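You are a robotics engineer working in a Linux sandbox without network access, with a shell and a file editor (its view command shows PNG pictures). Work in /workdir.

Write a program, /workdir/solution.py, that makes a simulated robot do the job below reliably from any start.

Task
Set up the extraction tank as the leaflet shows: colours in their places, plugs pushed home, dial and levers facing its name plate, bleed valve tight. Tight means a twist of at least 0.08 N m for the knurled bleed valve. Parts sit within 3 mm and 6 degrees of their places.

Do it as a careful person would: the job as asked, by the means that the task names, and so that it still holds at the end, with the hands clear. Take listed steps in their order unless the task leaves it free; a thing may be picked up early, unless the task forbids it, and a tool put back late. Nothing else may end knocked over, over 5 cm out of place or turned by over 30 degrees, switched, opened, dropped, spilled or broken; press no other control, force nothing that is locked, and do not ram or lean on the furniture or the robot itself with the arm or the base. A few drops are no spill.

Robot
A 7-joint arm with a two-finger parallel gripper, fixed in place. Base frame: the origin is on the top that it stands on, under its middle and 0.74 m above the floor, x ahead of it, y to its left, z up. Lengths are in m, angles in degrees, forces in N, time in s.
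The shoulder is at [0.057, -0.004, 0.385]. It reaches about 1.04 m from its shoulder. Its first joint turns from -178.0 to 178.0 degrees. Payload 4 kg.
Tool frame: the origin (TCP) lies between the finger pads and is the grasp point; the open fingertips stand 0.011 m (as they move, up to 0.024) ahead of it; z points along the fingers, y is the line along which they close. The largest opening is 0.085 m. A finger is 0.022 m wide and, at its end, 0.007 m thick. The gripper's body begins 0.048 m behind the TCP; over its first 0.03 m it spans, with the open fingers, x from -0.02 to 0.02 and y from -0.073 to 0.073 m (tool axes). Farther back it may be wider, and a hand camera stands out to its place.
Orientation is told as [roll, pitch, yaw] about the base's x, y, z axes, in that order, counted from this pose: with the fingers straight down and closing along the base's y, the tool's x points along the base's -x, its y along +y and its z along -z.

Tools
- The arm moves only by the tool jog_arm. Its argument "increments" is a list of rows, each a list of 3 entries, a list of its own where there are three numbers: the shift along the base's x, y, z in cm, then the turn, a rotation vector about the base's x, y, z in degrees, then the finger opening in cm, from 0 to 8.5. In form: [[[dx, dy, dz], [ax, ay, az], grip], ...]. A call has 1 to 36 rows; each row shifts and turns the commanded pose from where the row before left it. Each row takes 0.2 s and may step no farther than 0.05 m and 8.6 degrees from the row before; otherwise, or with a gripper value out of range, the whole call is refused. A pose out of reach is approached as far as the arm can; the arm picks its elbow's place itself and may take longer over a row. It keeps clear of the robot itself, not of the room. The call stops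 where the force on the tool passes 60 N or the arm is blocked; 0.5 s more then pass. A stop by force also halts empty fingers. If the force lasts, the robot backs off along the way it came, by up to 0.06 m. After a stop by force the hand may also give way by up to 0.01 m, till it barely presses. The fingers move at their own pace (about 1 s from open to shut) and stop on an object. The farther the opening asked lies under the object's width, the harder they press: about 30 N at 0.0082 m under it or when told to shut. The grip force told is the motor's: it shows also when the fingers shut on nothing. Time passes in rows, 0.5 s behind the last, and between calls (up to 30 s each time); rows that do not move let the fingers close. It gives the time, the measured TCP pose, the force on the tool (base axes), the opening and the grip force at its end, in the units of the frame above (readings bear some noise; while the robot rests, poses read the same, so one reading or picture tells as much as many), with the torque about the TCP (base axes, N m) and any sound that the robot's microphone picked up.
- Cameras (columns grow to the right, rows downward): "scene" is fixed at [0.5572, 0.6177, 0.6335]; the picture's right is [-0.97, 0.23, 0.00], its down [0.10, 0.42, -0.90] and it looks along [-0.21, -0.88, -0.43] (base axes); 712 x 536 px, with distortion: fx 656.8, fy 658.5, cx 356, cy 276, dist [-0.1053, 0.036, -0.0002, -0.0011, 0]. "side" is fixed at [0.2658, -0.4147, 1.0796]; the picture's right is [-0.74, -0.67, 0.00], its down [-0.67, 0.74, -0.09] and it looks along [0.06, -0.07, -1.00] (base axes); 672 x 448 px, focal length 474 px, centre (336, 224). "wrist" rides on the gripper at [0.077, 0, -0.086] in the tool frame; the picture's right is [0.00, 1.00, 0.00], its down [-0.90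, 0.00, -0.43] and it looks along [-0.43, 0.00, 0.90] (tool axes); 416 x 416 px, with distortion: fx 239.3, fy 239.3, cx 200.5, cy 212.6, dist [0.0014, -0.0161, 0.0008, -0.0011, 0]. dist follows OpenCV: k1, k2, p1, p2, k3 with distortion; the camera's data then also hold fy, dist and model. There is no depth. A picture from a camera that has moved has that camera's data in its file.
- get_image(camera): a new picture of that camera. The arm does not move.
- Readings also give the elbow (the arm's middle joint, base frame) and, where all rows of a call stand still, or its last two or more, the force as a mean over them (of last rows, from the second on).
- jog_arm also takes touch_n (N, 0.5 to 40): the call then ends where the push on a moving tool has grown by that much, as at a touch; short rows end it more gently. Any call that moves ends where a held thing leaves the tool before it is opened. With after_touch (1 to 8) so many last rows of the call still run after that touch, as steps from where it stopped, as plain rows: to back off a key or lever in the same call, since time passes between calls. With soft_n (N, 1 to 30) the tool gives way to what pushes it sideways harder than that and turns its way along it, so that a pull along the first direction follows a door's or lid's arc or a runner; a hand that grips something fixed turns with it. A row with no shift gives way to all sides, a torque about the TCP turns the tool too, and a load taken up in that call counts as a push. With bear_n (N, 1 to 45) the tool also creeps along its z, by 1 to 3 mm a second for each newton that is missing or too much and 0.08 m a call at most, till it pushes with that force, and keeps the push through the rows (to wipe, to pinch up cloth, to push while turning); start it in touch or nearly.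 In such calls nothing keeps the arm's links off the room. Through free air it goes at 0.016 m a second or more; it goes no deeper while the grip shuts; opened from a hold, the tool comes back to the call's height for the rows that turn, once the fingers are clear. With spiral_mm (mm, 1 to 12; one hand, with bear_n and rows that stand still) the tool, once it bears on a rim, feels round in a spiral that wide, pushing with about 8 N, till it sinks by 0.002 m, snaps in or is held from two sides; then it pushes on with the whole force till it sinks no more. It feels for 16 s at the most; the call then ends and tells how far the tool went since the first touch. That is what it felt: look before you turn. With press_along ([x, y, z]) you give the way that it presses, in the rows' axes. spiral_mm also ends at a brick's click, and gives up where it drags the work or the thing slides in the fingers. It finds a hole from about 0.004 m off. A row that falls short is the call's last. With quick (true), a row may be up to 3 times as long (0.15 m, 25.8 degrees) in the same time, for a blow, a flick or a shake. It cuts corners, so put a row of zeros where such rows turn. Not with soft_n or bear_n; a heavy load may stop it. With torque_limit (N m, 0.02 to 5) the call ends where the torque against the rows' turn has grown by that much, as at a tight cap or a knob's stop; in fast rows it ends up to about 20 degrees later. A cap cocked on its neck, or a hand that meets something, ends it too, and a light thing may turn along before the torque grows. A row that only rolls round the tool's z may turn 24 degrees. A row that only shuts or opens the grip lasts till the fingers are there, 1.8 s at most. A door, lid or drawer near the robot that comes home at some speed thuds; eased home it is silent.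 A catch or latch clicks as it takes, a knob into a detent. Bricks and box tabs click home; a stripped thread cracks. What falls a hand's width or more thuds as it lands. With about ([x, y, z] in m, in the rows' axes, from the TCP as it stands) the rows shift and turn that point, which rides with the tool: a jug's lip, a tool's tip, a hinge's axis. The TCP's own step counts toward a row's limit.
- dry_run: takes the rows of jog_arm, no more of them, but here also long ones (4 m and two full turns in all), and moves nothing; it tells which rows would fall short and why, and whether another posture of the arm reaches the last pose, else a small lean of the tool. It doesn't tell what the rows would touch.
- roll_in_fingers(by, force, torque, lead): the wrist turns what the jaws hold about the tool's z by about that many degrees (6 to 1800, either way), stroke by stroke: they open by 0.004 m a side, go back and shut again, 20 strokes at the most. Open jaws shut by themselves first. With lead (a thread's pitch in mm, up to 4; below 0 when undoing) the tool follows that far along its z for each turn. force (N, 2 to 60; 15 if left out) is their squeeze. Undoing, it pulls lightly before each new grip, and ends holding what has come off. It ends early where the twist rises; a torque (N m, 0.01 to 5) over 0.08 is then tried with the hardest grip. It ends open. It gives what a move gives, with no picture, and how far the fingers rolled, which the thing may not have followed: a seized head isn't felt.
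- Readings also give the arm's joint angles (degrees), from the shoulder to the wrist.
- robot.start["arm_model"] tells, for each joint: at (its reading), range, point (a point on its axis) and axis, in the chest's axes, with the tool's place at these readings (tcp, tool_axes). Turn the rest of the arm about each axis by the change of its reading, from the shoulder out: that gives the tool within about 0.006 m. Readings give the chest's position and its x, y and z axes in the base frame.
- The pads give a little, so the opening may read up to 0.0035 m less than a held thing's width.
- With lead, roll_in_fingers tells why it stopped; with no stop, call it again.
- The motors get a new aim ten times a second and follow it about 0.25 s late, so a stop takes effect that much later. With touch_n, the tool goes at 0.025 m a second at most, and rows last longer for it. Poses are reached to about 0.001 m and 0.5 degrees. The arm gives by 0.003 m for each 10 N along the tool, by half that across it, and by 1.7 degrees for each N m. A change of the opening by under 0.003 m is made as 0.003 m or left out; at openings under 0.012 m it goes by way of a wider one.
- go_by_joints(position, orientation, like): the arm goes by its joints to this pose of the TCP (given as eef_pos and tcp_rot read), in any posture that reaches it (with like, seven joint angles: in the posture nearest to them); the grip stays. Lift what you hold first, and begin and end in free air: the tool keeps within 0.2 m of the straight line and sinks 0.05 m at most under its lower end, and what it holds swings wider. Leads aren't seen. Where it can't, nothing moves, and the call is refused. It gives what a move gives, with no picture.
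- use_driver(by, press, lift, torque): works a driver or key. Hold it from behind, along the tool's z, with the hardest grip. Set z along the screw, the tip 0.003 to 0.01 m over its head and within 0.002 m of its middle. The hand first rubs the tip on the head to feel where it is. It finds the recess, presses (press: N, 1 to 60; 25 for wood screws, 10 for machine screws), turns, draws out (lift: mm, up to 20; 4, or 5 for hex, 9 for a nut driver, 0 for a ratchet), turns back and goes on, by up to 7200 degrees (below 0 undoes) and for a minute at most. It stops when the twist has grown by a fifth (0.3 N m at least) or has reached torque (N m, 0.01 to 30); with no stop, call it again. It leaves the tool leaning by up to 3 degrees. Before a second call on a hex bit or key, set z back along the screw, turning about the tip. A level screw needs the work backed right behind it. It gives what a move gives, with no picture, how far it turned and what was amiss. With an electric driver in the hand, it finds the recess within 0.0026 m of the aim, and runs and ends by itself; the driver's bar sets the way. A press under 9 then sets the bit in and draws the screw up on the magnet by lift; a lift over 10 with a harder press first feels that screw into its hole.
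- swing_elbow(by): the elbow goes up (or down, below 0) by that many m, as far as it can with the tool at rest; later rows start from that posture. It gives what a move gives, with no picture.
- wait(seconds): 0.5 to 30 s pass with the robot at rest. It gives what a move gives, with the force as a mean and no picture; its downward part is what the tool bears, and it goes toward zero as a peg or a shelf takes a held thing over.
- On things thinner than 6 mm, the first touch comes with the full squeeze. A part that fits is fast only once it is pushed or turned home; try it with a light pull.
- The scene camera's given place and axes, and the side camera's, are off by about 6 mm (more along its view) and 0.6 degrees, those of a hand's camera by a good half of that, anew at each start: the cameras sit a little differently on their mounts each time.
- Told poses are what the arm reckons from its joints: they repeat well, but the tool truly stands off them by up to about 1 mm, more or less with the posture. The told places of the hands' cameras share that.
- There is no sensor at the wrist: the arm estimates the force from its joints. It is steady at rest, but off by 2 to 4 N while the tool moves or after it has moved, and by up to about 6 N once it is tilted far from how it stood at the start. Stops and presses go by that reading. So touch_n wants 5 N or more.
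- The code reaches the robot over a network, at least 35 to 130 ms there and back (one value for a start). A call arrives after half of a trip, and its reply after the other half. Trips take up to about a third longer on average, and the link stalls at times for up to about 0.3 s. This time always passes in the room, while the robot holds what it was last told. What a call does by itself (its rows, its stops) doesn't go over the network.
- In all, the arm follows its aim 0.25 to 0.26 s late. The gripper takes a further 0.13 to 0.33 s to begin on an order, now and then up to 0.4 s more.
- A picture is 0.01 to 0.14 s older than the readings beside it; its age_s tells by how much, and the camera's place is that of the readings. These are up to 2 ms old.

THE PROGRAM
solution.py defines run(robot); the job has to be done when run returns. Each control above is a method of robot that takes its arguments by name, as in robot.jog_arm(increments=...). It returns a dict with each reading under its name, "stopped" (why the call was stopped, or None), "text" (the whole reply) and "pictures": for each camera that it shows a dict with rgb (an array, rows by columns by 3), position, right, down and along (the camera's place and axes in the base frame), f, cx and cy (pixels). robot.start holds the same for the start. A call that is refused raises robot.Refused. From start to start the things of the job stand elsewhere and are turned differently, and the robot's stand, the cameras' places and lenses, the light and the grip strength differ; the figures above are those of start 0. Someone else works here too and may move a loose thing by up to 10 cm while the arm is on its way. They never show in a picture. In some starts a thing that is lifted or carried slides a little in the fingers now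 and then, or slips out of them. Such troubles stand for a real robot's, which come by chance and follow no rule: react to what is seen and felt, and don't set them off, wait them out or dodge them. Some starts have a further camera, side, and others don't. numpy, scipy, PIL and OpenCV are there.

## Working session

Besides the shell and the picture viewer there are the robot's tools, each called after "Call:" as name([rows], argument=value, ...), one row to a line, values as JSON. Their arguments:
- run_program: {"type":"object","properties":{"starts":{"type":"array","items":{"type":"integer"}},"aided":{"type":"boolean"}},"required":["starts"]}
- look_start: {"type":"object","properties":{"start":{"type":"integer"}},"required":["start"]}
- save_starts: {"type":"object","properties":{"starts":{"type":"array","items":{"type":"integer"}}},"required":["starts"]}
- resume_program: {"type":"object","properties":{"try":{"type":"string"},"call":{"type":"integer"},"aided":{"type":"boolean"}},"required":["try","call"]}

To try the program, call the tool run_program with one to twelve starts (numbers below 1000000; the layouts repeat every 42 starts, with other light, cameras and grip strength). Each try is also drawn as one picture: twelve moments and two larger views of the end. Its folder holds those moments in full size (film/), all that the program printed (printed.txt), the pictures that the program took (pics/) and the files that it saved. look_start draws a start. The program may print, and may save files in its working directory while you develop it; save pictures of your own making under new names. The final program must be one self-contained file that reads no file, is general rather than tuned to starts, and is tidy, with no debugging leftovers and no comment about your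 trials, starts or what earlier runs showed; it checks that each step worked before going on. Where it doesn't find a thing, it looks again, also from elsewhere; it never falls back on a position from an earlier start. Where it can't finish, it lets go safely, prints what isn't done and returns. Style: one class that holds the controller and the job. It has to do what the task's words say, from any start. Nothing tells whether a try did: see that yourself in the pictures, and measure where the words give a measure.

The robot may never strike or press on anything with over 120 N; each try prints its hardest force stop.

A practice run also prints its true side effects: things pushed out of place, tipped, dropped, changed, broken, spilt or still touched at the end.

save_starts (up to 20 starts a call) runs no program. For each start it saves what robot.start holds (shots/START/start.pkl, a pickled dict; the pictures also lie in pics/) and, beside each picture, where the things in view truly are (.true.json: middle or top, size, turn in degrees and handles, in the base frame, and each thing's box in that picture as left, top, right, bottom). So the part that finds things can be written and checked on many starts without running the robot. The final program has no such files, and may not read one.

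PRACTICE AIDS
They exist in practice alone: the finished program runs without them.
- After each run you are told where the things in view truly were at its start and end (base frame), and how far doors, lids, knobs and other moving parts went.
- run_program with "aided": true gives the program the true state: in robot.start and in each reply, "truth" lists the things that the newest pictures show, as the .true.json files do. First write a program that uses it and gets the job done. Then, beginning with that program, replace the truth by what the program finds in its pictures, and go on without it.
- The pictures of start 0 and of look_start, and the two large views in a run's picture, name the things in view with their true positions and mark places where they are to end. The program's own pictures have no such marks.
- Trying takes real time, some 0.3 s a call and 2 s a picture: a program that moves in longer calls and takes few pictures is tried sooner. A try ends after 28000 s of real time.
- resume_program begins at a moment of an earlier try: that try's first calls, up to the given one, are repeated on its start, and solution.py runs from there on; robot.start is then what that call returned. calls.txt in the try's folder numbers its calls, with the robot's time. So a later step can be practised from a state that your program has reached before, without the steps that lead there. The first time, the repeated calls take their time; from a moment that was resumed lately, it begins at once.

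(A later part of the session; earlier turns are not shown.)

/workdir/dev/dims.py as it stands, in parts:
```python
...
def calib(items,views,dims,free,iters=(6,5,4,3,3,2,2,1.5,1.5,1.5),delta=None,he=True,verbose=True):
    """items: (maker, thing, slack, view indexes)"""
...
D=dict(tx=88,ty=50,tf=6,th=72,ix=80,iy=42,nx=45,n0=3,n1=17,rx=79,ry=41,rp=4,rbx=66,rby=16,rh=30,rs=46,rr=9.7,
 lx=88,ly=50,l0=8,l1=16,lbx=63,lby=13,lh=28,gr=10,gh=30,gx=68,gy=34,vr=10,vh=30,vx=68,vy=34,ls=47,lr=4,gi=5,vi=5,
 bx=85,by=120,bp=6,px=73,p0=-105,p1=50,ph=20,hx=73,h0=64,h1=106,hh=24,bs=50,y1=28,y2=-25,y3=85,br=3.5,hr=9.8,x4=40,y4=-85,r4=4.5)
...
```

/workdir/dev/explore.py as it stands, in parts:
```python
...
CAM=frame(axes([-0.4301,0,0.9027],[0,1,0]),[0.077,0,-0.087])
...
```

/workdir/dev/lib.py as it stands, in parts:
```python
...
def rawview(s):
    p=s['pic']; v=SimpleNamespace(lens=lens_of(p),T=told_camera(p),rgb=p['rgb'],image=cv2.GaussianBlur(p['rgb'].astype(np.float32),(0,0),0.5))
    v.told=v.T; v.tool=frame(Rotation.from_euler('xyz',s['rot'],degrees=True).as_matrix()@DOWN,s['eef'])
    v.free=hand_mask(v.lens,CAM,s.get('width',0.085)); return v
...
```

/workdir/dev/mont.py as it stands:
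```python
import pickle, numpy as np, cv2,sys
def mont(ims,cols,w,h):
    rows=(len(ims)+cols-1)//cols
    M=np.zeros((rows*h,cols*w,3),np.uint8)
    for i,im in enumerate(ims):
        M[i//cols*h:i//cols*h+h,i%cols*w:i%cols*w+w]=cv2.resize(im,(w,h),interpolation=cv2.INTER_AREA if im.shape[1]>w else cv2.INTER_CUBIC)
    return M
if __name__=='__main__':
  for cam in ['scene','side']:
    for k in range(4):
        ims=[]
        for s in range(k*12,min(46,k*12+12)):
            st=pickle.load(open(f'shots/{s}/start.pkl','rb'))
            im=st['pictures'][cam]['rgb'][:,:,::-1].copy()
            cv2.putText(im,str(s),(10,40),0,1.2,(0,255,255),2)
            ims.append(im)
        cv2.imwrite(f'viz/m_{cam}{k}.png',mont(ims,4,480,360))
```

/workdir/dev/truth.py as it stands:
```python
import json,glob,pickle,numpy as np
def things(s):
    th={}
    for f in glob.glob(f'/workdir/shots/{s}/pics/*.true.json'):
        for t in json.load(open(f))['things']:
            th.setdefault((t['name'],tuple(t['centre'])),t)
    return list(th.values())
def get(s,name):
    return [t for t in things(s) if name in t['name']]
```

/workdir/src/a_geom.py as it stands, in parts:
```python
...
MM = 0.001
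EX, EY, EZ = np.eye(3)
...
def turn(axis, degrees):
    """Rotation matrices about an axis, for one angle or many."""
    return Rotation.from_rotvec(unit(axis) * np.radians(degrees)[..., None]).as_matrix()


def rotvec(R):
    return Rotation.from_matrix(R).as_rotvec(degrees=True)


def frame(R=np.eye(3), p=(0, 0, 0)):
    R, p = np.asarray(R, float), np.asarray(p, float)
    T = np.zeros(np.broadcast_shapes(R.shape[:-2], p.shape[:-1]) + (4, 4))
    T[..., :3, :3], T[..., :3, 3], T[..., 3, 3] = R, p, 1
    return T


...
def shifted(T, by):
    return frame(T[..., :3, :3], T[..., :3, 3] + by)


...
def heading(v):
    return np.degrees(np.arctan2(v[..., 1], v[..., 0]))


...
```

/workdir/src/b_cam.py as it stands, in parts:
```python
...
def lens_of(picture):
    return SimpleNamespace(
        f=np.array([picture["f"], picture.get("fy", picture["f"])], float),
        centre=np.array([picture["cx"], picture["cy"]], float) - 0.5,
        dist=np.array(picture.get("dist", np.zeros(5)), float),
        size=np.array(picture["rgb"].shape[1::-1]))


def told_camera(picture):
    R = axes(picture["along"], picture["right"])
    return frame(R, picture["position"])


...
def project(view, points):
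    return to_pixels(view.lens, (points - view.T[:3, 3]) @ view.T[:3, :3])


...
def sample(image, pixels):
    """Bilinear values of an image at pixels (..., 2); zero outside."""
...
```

Call:
run_program(starts=[41], aided=true)

```text
start 41: the program ran to its end; ended at 197 s after 102 calls; force stops 0; side effects: none; picture: runs/008_start41/film.png
truly, at the start (base frame, m): extraction tank middle [0.548, -0.2, 0.036], turned -34.0 degrees; white tube rack middle [0.87, -0.388, 0.021], turned -27.0 degrees; teal tank lid middle [0.703, -0.417, 0.021], turned 133.0 degrees; red collection tube middle [0.405, 0.088, 0.025], turned -93.0 degrees; yellow collection tube middle [0.541, 0.002, 0.025], turned -28.0 degrees; blue collection tube middle [0.257, -0.063, 0.025], turned -59.0 degrees; vacuum gauge middle [0.495, -0.014, 0.043], turned 135.0 degrees; knurled bleed valve middle [0.438, 0.042, 0.024], turned 135.0 degrees; white stopcock middle [0.362, 0.061, 0.006], turned 66.0 degrees; red sorbent cartridge middle [0.351, -0.03, 0.047], turned 135.0 degrees; white stopcock middle [0.327, -0.16, 0.007], turned -173.0 degrees; yellow sorbent cartridge middle [0.277, 0.004, 0.01], turned 120.0 degrees; white stopcock middle [0.385, 0.003, 0.029], turned -45.0 degrees; blue sorbent cartridge middle [0.395, -0.117, 0.046], turned -107.0 degrees
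truly, at the end (base frame, m): extraction tank middle [0.548, -0.2, 0.036], turned -34.0 degrees; white tube rack middle [0.87, -0.388, 0.021], turned -27.0 degrees; teal tank lid middle [0.703, -0.417, 0.021], turned 133.0 degrees; red collection tube middle [0.405, 0.088, 0.025], turned -93.0 degrees; yellow collection tube middle [0.541, 0.002, 0.025], turned -28.0 degrees; blue collection tube middle [0.257, -0.063, 0.025], turned -59.0 degrees; vacuum gauge middle [0.495, -0.014, 0.043], turned 135.0 degrees; knurled bleed valve middle [0.438, 0.042, 0.024], turned 135.0 degrees; white stopcock middle [0.362, 0.061, 0.006], turned 66.0 degrees; red sorbent cartridge middle [0.351, -0.03, 0.047], turned 135.0 degrees; white stopcock middle [0.327, -0.16, 0.007], turned -173.0 degrees; yellow sorbent cartridge middle [0.277, 0.004, 0.01], turned 120.0 degrees; white stopcock middle [0.385, 0.003, 0.029], turned -45.0 degrees; blue sorbent cartridge middle [0.395, -0.117, 0.046], turned -107.0 degrees; lid board middle [0.743, -0.38, 0.003], turned 133.0 degrees; manifold y valve middle [0.882, -0.715, 0.045], turned -45.0 degrees
 0.1759] None
go 4.3s dq 78 qerr [-0.  0.  0.  0. -0. -1.  1.] [0.0008 0.2069] None
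   moved [0.0001 0.0002 0.0004]
go 7.0s dq 124 qerr [-1.  0. -1.  0.  1. -0. -1.] [0.0005 0.1672] None
   moved [ 0.     -0.0001  0.0001]
go 3.9s dq 61 qerr [-0.  0.  0.  0.  0. -0. -0.] [0.0003 0.106 ] None
   moved [0.     0.     0.0001]
go 7.3s dq 130 qerr [-1.  1. -1. -1.  2.  1. -1.] [0.0002 0.1614] None
   moved [0. 0. 0.]
go 9.4s dq 172 qerr [-1.  0. -1. -0.  0. -0.  0.] [0.0003 0.2367] None
   moved [0. 0. 0.]
go 8.9s dq 162 qerr [-2.  1. -2. -1.  4. -1. -3.] [0.0007 0.2505] None
   moved [0.0001 0.0001 0.0001]
go 8.9s dq 160 qerr [-1. -0. -0.  0.  0. -0. -0.] [0.0003 0.2421] None
   moved [-0.0001  0.0001 -0.0002]
go 1.6s dq 14 qerr [-0.  0. -0.  0.  1. -0. -0.] [0.0007 0.1542] None
   moved [0.0002 0.0003 0.0007]
go 5.3s dq 88 qerr [ 1.  0.  2.  0.  0.  1. -1.] [0.0005 0.2138] None
   moved [-0.0007 -0.0002 -0.0001]
go 13.3s dq 246 qerr [ 0. -0.  1.  1. -1. -0.  1.] [2.000e-04 3.647e-01] None
   moved [ 0.0001 -0.0001  0.0001]
go 8.7s dq 152 qerr [-1.  0. -2.  0.  2. -0. -1.] [0.0004 0.1437] None
   moved [ 0.     -0.0004  0.0004]
go 4.4s dq 69 qerr [ 0. -0.  0.  0. -0. -0.  0.] [0.0007 0.1648] None
   moved [0.     0.0001 0.0001]
go 8.9s dq 162 qerr [-1.  1. -2. -1.  2.  1. -1.] [2.000e-04 3.391e-01] None
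   moved [ 0.      0.0002 -0.0001]
go 10.6s dq 161 qerr [-2.  0. -3.  0.  3. -1. -2.] [2.000e-04 3.711e-01] None
   moved [ 0.0001  0.0001 -0.0002]
go 9.6s dq 111 qerr [-1.  0. -1.  0.  1. -1. -0.] [0.0005 0.3394] None
   moved [0. 0. 0.]
go 8.1s dq 144 qerr [-0.  0. -0. -0. -0.  0.  0.] [0.0004 0.3102] None
   moved [0.0001 0.0001 0.0003]
go 1.3s dq 9 qerr [-0. -0.  0.  0. -0. -0.  0.] [0.0005 0.1969] None
   moved [-0.0002  0.     -0.0001]
go 3.1s dq 45 qerr [-0. -0. -0. -0. -0.  0.  1.] [0.0006 0.2848] None
   moved [ 0.0002 -0.0002  0.0002]
go 5.8s dq 98 qerr [-1.  0. -1. -0.  0. -1.  0.] [0.0007 0.1497] None
   moved [ 0.0002 -0.0001  0.0004]
go 4.1s dq 69 qerr [-1.  1. -5. -1.  5. -0. -1.] [0.0004 0.1622] None
   moved [0.0002 0.     0.0005]
go 4.4s dq 72 qerr [-1.  0. -5. -0.  5. -0. -1.] [0.0006 0.1454] None
   moved [-0.0001 -0.0001 -0.0005]
go 10.7s dq 152 qerr [-1. -1. -3.  2.  3. -2.  0.] [0.0006 0.34  ] None
   moved [ 0.     -0.0002  0.0001]
go 4.3s dq 67 qerr [-0. -0. -0.  0. -3. -0.  3.] [0.0009 0.2686] None
   moved [-0.0011  0.0002  0.0001]
go 4.1s dq 63 qerr [ 0. -0.  1.  1. -0.  1. -1.] [0.0007 0.3634] None
   moved [-0.0001 -0.0004  0.0001]
```

```bash
cd /workdir; cat > dev/dims2.py <<'E'
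exec(open('/workdir/dev/dims.py').read().split("if __name__")[0])
S0=pickle.load(open('/workdir/runs/008_start41/shots.pkl','rb'))
th=lambda x,y,z,a:SimpleNamespace(T=frame(turn(EZ,a),[x,y,z]))
D.update(tf=9,n1=19,rs=46,ls=46,gx=66,gy=33,vx=66,vy=33,l1=16,lh=30,gh=30,vh=30,lbx=62,px=72,hx=72,lr=3.3)
for mode in ['told','tool']:
  for second in [1]:
    S=[s for s in S0 if s['cam']=='wrist' and s['tag'].endswith('2')==second and s['tag'] not in('over','base')]
    V=[rawview(s) for s in S]
    if mode=='tool':
        for v in V: v.told=v.tool@CAM
    I=lambda n:[i for i,s in enumerate(S) if n in s['tag']]
    sl=[3,3,.05,.02,.02,2]; d=dict(D)
    items=[(tank,th(.548,-.2,0,-34),sl,I('extraction')),(rack,th(.87,-.388,.006,-27),sl,I('rack')+I('lid')),(lid,th(.703,-.417,.006,133),sl,I('lid')+I('rack')),(board,th(.407,-.046,0,135),sl,I('board'))]
    print(mode,second,[len(i[3]) for i in items])
    dl=calib(items,V,d,[],iters=(8,6,5,4,3),verbose=False)
    dl=calib(items,V,d,[k for k in D if k not in 'th ph bx by'.split()],iters=(4,3,3,2,2,2,1.5,1.5),delta=dl)
    for it in items: print(it[1].T[:3,3],heading(it[1].T[:3,0]))
    J=np.array([v.jit for v in V]); print('jit',J[:,:3].std(0)/MM,np.degrees(J[:,3:].std(0)))
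for v,s in zip(V,S): print(s['tag'][:8],np.round((told_camera(s['pic'])[:3,3]-(v.tool@CAM)[:3,3])/MM,1),np.round(v.jit[:3]/MM,1),np.round(np.degrees(v.jit[3:]),2))
E
python3 dev/dims2.py
```

```text
told 1 [9, 9, 9, 6]
rms 0.251901884220669 delta [-2.5042 -1.6099  3.3576] [ 0.2646  0.3866 -0.0787] sd [0.1141 0.1085 0.1714]
{'tx': (88.1, 0.1), 'ty': (50.0, 0.1), 'tf': (9.2, 0.1), 'ix': (80.5, 0.1), 'iy': (42.3, 0.1), 'nx': (45.1, 0.1), 'n0': (2.2, 0.5), 'n1': (19.8, 0.2), 'rx': (79.8, 0.1), 'ry': (41.2, 0.0), 'rp': (0.1, 0.1), 'rbx': (66.8, 0.1), 'rby': (16.2, 0.0), 'rh': (26.4, 0.1), 'rs': (46.7, 0.1), 'rr': (9.9, 0.0), 'lx': (89.2, 0.1), 'ly': (50.7, 0.1), 'l0': (5.4, 0.3), 'l1': (12.4, 0.2), 'lbx': (62.8, 0.1), 'lby': (13.1, 0.0), 'lh': (26.8, 0.2), 'gr': (9.8, 0.0), 'gh': (26.7, 0.2), 'gx': (67.2, 0.1), 'gy': (33.5, 0.1), 'vr': (9.7, 0.0), 'vh': (27.2, 0.3), 'vx': (66.8, 0.1), 'vy': (33.4, 0.1), 'ls': (46.5, 0.1), 'lr': (3.5, 0.0), 'gi': (5.4, 0.1), 'vi': (5.7, 0.0), 'bp': (5.3, 0.1), 'px': (72.4, 0.0), 'p0': (-105.2, 0.1), 'p1': (49.7, 0.1), 'hx': (72.4, 0.1), 'h0': (64.1, 0.1), 'h1': (106.2, 0.1), 'hh': (23.6, 0.1), 'bs': (50.1, 0.0), 'y1': (27.4, 0.1), 'y2': (-25.7, 0.1), 'y3': (84.6, 0.1), 'br': (3.7, 0.0), 'hr': (10.1, 0.0), 'x4': (40.1, 0.1), 'y4': (-85.6, 0.2), 'r4': (6.6, 0.1)}
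[ 0.5481 -0.2011  0.0001] -33.648265662392134
[ 0.8727 -0.3894  0.006 ] -27.193379135348366
[ 0.7023 -0.419   0.006 ] 133.34570825746962
[ 0.4061 -0.0469 -0.0001] 134.98990136252334
jit [0.5297 0.4745 0.384 ] [0.03   0.0465 0.0379]
tool 1 [9, 9, 9, 6]
rms 0.25254251765189983 delta [-2.5271 -1.726   3.3839] [ 0.2543  0.3696 -0.0596] sd [0.1141 0.1088 0.1715]
{'tx': (88.1, 0.1), 'ty': (50.0, 0.1), 'tf': (9.2, 0.1), 'ix': (80.5, 0.1), 'iy': (42.3, 0.1), 'nx': (45.1, 0.1), 'n0': (2.7, 0.6), 'n1': (19.8, 0.2), 'rx': (79.7, 0.1), 'ry': (41.1, 0.0), 'rp': (0.1, 0.1), 'rbx': (66.7, 0.1), 'rby': (16.2, 0.0), 'rh': (26.4, 0.1), 'rs': (46.6, 0.1), 'rr': (9.9, 0.0), 'lx': (89.2, 0.1), 'ly': (50.7, 0.1), 'l0': (5.4, 0.3), 'l1': (12.4, 0.2), 'lbx': (62.8, 0.1), 'lby': (13.1, 0.0), 'lh': (26.8, 0.2), 'gr': (9.8, 0.0), 'gh': (26.7, 0.2), 'gx': (67.1, 0.1), 'gy': (33.4, 0.1), 'vr': (9.7, 0.0), 'vh': (27.2, 0.3), 'vx': (66.8, 0.1), 'vy': (33.4, 0.1), 'ls': (46.6, 0.1), 'lr': (3.6, 0.0), 'gi': (5.4, 0.1), 'vi': (5.7, 0.0), 'bp': (5.3, 0.1), 'px': (72.4, 0.0), 'p0': (-105.2, 0.1), 'p1': (49.7, 0.1), 'hx': (72.4, 0.1), 'h0': (64.1, 0.1), 'h1': (106.2, 0.1), 'hh': (23.6, 0.1), 'bs': (50.1, 0.0), 'y1': (27.4, 0.1), 'y2': (-25.7, 0.1), 'y3': (84.6, 0.1), 'br': (3.7, 0.0), 'hr': (10.1, 0.0), 'x4': (40.2, 0.1), 'y4': (-85.5, 0.2), 'r4': (6.6, 0.1)}
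[ 0.5484 -0.1999  0.0001] -33.59623129373031
[ 0.8728 -0.3879  0.006 ] -27.142072121588534
[ 0.7025 -0.4176  0.006 ] 133.40492856575267
[ 0.4063 -0.0458 -0.0001] 135.05610140949946
jit [0.4594 0.364  0.3988] [0.028  0.0437 0.0428]
cartridg [-0.4 -1.1  0.3] [-0.1 -0.3  0.8] [ 0.01  0.   -0.06]
cartridg [-0.4 -1.1  0. ] [0.1 0.4 0.5] [ 0.02 -0.03  0.03]
cartridg [-0.8 -1.2 -0.1] [ 0.  -0.4  0.5] [-0.   -0.04 -0.13]
cartridg [-0.1 -1.   0.1] [-0.1  0.1  0.1] [ 0.03 -0.04  0.08]
cartridg [-0.3 -1.3  0. ] [-0.   0.2  0.3] [0.04 0.03 0.05]
cartridg [-0.2 -0.9  0.1] [0.1 0.1 0.3] [ 0.06 -0.01  0.07]
extracti [-0.3 -1.3  0.4] [ 0.1 -0.1  0.4] [-0.04  0.   -0.01]
extracti [-0.3 -1.4  0.1] [-0.1 -0.1 -0.2] [-0.03  0.04 -0.  ]
extracti [-0.2 -1.4  0.5] [0.1 0.5 0. ] [-0.03 -0.01 -0.01]
extracti [-0.5 -1.2 -0.3] [-0.1 -0.1 -0.3] [ 0.02 -0.01  0.02]
extracti [-0.6 -1.2 -0.1] [ 0.  -0.2 -0.1] [0.   0.02 0.01]
extracti [-0.8 -1.  -0.1] [-0.1 -0.1 -0.3] [-0.04  0.05  0.01]
extracti [-0.1 -1.2 -0. ] [ 0.1  0.2 -0.1] [-0.03 -0.03  0.01]
extracti [-0.3 -1.5 -0. ] [-0.  -0.   0.1] [ 0.04 -0.02 -0.01]
extracti [ 0. -1.  0.] [-0.   0.  -0.3] [0.   0.02 0.02]
teal tan [-0.2 -1.3 -0. ] [-0.3 -0.7  0.4] [-0.05  0.   -0.04]
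teal tan [-0.1 -1.2 -0.1] [-0.2 -0.6 -0.7] [-0.01  0.04  0.01]
teal tan [ 0.2 -1.4  0.5] [-0.7 -0.1 -0.3] [0.03 0.05 0.  ]
teal tan [-0.2 -1.9  0.4] [-0.2  0.7  0.1] [0.02 0.02 0.03]
teal tan [-0.3 -1.6  0.2] [-0.7 -0.1 -0.7] [ 0.01  0.12 -0.02]
teal tan [-0.3 -1.4  0.1] [-0.2 -0.2 -0.4] [ 0.01  0.05 -0.04]
teal tan [-0.2 -0.9 -0. ] [-0.4 -0.3 -0.7] [ 0.01  0.09 -0.  ]
white tu [ 0.  -1.5  0.1] [ 1.2  0.3 -0.5] [ 0.01 -0.06  0.02]
white tu [-0.3 -1.8  0.5] [ 1.5  1.  -0.2] [ 0.01 -0.08  0.04]
```

```bash
cd /workdir; cat > dev/dims3.py <<'E'
exec(open('/workdir/dev/dims.py').read().split("if __name__")[0])
S0=pickle.load(open('/workdir/runs/008_start41/shots.pkl','rb'))
th=lambda x,y,z,a:SimpleNamespace(T=frame(turn(EZ,a),[x,y,z]))
D.update(tf=9,n1=19.5,rs=46,ls=46,gx=66,gy=33,vx=66,vy=33,l0=8,l1=16,lh=30,gh=30,vh=30,lbx=62,px=72,hx=72,lr=3.4,p1=50,y1=28,y2=-25,gr=9.7,vr=9.7,gi=5.3,vi=5.6,rp=4)
S=[s for s in S0 if s['cam']=='wrist' and s['tag'].endswith('2')]
V=[rawview(s) for s in S]
for v in V: v.told=shifted(v.told,[0.0003,0.0012,0])
I=lambda n:[i for i,s in enumerate(S) if n in s['tag']]
sl=[3,3,3,.02,.02,2]; d=dict(D)
items=[(tank,th(.548,-.2,0,-34),sl,I('extraction')),(rack,th(.87,-.388,.006,-27),sl,I('rack')),(lid,th(.703,-.417,.006,133),sl,I('lid')),(board,th(.407,-.046,0,135),sl,I('board'))]
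dl=calib([items[0],items[3]],V,d,[],iters=(8,6,5,4,3,2,2,1.5))
calib(items,V,d,[],iters=(8,6,5,4,3,2,2,1.5),delta=dl,he=False)
for it in items: print(it[1].T[:3,3],heading(it[1].T[:3,0]))
# single view full 6-dof pose
for v,s in zip(V,S):
    v.T=v.told@dl
    for mk,t,_,vi in items:
        if V.index(v) in vi if False else any(V[i] is v for i in vi):
            u=SimpleNamespace(T=t.T,body=t.body); sup=fit(u,[v],[],[5,5,5,3,3,3],(3,2,2,1.5,1.5))
            print(s['tag'][:8],np.round(u.T[:3,3]/MM,1),np.round(rotvec(u.T[:3,:3]@t.T[:3,:3].T),2),round(sup,2),s['q'])
E
python3 dev/dims3.py
```

```text
rms 0.3375142251493626 delta [-2.4415 -1.2734  2.8595] [ 0.3086  0.3898 -0.1349] sd [0.1563 0.1642 0.3494]
{}
rms 0.3064983604569651 delta [-2.4415 -1.2734  2.8595] [ 0.3086  0.3898 -0.1349] sd [3. 3. 3.]
{}
[ 0.5483 -0.1998  0.0013] -33.595281644932975
[ 0.8704 -0.3881  0.005 ] -27.09110434728664
[ 0.7027 -0.417   0.0066] 133.41343441237748
[ 0.4064 -0.0456  0.0002] 135.07745134885832
cartridg [406.5 -45.3   0.1] [-0.08  0.11  0.08] 0.57 [-15.6  35.1   0.1 122.7 -11.   23.8 -61.6]
cartridg [406.2 -45.9  -0.3] [-0.14 -0.02  0.01] 0.52 [ -0.5  35.1  -0.9 122.5  11.9  24.2  61.4]
cartridg [406.  -45.3  -0.6] [-0.17  0.44  0.18] 0.62 [ -7.6  37.6   0.1 115.2   0.1  31.7   0. ]
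cartridg [406.3 -45.7   0.7] [-0.06  0.17 -0.06] 0.62 [-25.1  34.4 -23.1 133.1  52.1  16.4 128.1]
cartridg [406.4 -46.    0.5] [-0.16 -0.3  -0.03] 0.6 [  21.9   38.8   -0.8  129.3 -120.1  -31.8    0.7]
cartridg [406.6 -45.8   0.6] [-0.33 -0.13 -0.05] 0.53 [-53.4  41.3 -20.9 128.9 -39.8  20.9 159.8]
extracti [ 548.8 -199.5    1.4] [ 0.35 -0.32  0.03] 0.75 [-22.8  26.   -0.4 119.8   0.4   8.6  -0.1]
extracti [ 548.3 -199.9    1.5] [ 0.08 -0.03 -0.03] 0.81 [-22.7  37.3  -0.2 122.9   0.4  -5.9  -0.1]
extracti [ 548.  -199.9    1.3] [-0.07 -0.05 -0.04] 0.85 [ 18.5  56.3   1.9 119.5 -87.6 -53.8   4.8]
extracti [ 548.5 -199.9    1.3] [0.08 0.03 0.04] 0.83 [-18.   48.   17.   86.4 157.5 -50.5 122.2]
extracti [ 548.2 -199.6    1.1] [-0.07  0.02  0.02] 0.86 [-18.   47.4  -1.6  86.    7.5  48.   69.4]
extracti [ 548.7 -199.4    1.3] [ 0.14 -0.1  -0.02] 0.8 [-22.2  51.5   0.4  76.2  -0.4  56.7   0.3]
extracti [ 548.4 -199.8    1.2] [ 0.05 -0.08  0.03] 0.72 [-34.9  43.8 -19.5  98.7  22.6  37.  161. ]
extracti [ 548.2 -200.     1. ] [-0.2   0.07 -0.02] 0.75 [  -4.2   46.9   -2.7   97.7 -136.   -44.8   33.3]
extracti [ 548.7 -200.     1.5] [ 0.01 -0.09  0.01] 0.76 [-43.2  46.7  -1.3  97.9 -40.8  43.1 144.3]
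teal tan [ 703.  -416.9    7.1] [ 0.01 -0.08 -0.01] 0.81 [-33.2  51.6  -0.2  68.3  -0.2  34.9   0.5]
teal tan [ 703.  -417.     6.6] [-0.19 -0.13 -0.04] 0.84 [-33.1  58.    0.1  71.2  -0.3  25.2   0.5]
teal tan [ 702.7 -417.3    6.8] [-0.25  0.17  0.01] 0.86 [-33.2  54.3  -0.3  99.7  -0.4 -19.2   0.6]
teal tan [ 702.4 -417.1    6.4] [ 0.22 -0.   -0.09] 0.82 [ -9.2  66.5  -0.8  75.3 -98.5 -51.7  47.8]
teal tan [ 702.4 -417.3    6.6] [-0.24  0.25  0.06] 0.78 [ -36.1   75.8  -17.2   24.7 -162.8  -76.    -4.2]
teal tan [ 702.6 -416.9    6.4] [-0.25 -0.22  0.02] 0.85 [ -20.5   78.1   -4.7   24.4 -147.3  -76.4   66.8]
teal tan [ 702.8 -417.     6.7] [-0.13 -0.12  0.03] 0.85 [-47.   77.4  -3.1  26.  -25.1  74.4 112. ]
white tu [ 870.7 -388.     5.1] [-0.04 -0.3  -0.  ] 0.87 [-19.6  65.2  12.6  68.9 -88.2   7.4  79.4]
white tu [ 870.3 -388.3    4.8] [-0.   -0.19  0.05] 0.78 [  -5.6   82.3    0.7   33.4 -116.1  -55.3   80.3]
```

```bash
cd /workdir; cat > dev/t_scene.py <<'E'
exec(open('/workdir/dev/lib.py').read())
from truth import get
ims=[]
for s in range(46):
    st=pickle.load(open(f'/workdir/shots/{s}/start.pkl','rb')); p=st['pictures']['scene']
    v=SimpleNamespace(lens=lens_of(p),T=told_camera(p))
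    g=np.arange(-1.1,1.1,0.005); P=np.stack(np.broadcast_arrays(g[None],g[::-1,None],0.),-1)
    im=sample(p['rgb'],project(v,P)); f=im.astype(float)+5
    green=np.log(f[...,1]/np.sqrt(f[...,0]*f[...,2]))
    r=np.hypot(P[...,0],P[...,1]); ring=(r>0.35)&(r<0.85)&(im.sum(2)>0)
    m=ring&(green>0.65*np.percentile(green[ring],92))
    c=P[m].mean(0); t=get(s,'extraction tank')[0]['centre']; b=get(s,'bleed')[0]['centre']
    print(s,np.round(c[:2],2),round(heading(c)),round(heading(np.array(t))),round(heading(np.array(b))),round(np.percentile(green[ring],92),2),end=' | ' if s%2==0 else '\n')
    if s in(0,1,2,7,9,20,33,35):
        o=(255*(im[:,:,::-1]/255.)**.7).astype(np.uint8); cv2.drawContours(o,cv2.findContours(m.astype(np.uint8),cv2.RETR_LIST,1)[0],-1,(0,0,255),1); ims.append(o[40:,160:])
S=pickle.load(open('/workdir/runs/008_start41/shots.pkl','rb'))
a=ortho(rawview(S[2]),frame(p=[0.1,0,0]),100,280,280,1.4)
cv2.imwrite('/workdir/viz/a.png',np.vstack([mont(ims,8,210,300),np.hstack([a,cv2.resize(S[0]['pic']['rgb'][:,:,::-1],(400,400)),cv2.resize(S[2]['pic']['rgb'][:,:,::-1],(400,400)),cv2.resize(S[1]['pic']['rgb'][:,:,::-1],(480,400))])]))
E
python3 dev/t_scene.py
```

```text
0 [ 0.19 -0.46] -68 -56 -34 0.2 | 1 [0.33 0.22] 34 31 49 0.2
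2 [0.49 0.22] 25 31 58 0.2 | 3 [ 0.49 -0.26] -28 -19 5 0.21
4 [ 0.52 -0.12] -13 -14 13 0.2 | 5 [ 0.5 -0.2] -21 -12 8 0.22
6 [ 0.45 -0.29] -33 -12 5 0.2 | 7 [ 0.49 -0.18] -20 -13 5 0.19
8 [ 0.5  -0.17] -19 -14 8 0.21 | 9 [0.51 0.2 ] 22 32 50 0.19
10 [ 0.41 -0.11] -15 -19 9 0.21 | 11 [ 0.48 -0.21] -24 -28 0 0.21
12 [ 0.41 -0.17] -22 -21 1 0.17 | 13 [ 0.51 -0.15] -16 -11 8 0.19
14 [ 0.48 -0.26] -28 -11 9 0.19 | 15 [ 0.43 -0.06] -7 -11 17 0.17
16 [ 0.39 -0.16] -22 -24 1 0.2 | 17 [ 0.52 -0.21] -22 -12 8 0.18
18 [ 0.45 -0.3 ] -34 -20 5 0.2 | 19 [0.3 0.3] 46 35 60 0.19
20 [ 0.09 -0.55] -81 -71 -44 0.17 | 21 [ 0.47 -0.27] -30 -22 6 0.2
22 [ 0.45 -0.23] -26 -22 6 0.21 | 23 [ 0.46 -0.27] -30 -23 6 0.22
24 [ 0.48 -0.28] -31 -24 1 0.2 | 25 [0.32 0.24] 37 31 50 0.21
26 [ 0.55 -0.16] -16 -11 11 0.18 | 27 [0.36 0.2 ] 29 23 50 0.21
28 [0.38 0.26] 34 25 50 0.18 | 29 [ 0.5  -0.25] -26 -14 5 0.21
30 [0.52 0.19] 20 23 50 0.2 | 31 [ 0.51 -0.08] -9 -12 15 0.18
32 [ 0.47 -0.01] -1 -15 13 0.19 | 33 [ 0.07 -0.5 ] -82 -68 -44 0.2
34 [ 0.46 -0.25] -29 -21 5 0.21 | 35 [0.32 0.23] 36 26 50 0.2
36 [ 0.48 -0.18] -20 -18 1 0.2 | 37 [0.52 0.16] 17 22 50 0.2
38 [ 0.51 -0.2 ] -21 -11 13 0.19 | 39 [ 0.52 -0.12] -13 -16 13 0.23
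40 [ 0.53 -0.15] -16 -12 9 0.19 | 41 [ 0.48 -0.22] -25 -20 5 0.23
42 [ 0.13 -0.5 ] -75 -56 -34 0.2 | 43 [0.52 0.19] 20 31 49 0.2
44 [0.49 0.24] 26 31 58 0.19 | 45 [ 0.43 -0.27] -32 -19 5 0.22Traceback (most recent call last):
  File "/workdir/dev/t_scene.py", line 17, in <module>
    a=ortho(rawview(S[2]),frame(p=[0.1,0,0]),100,280,280,1.4)
      ^^^^^
NameError: name 'ortho' is not defined
```

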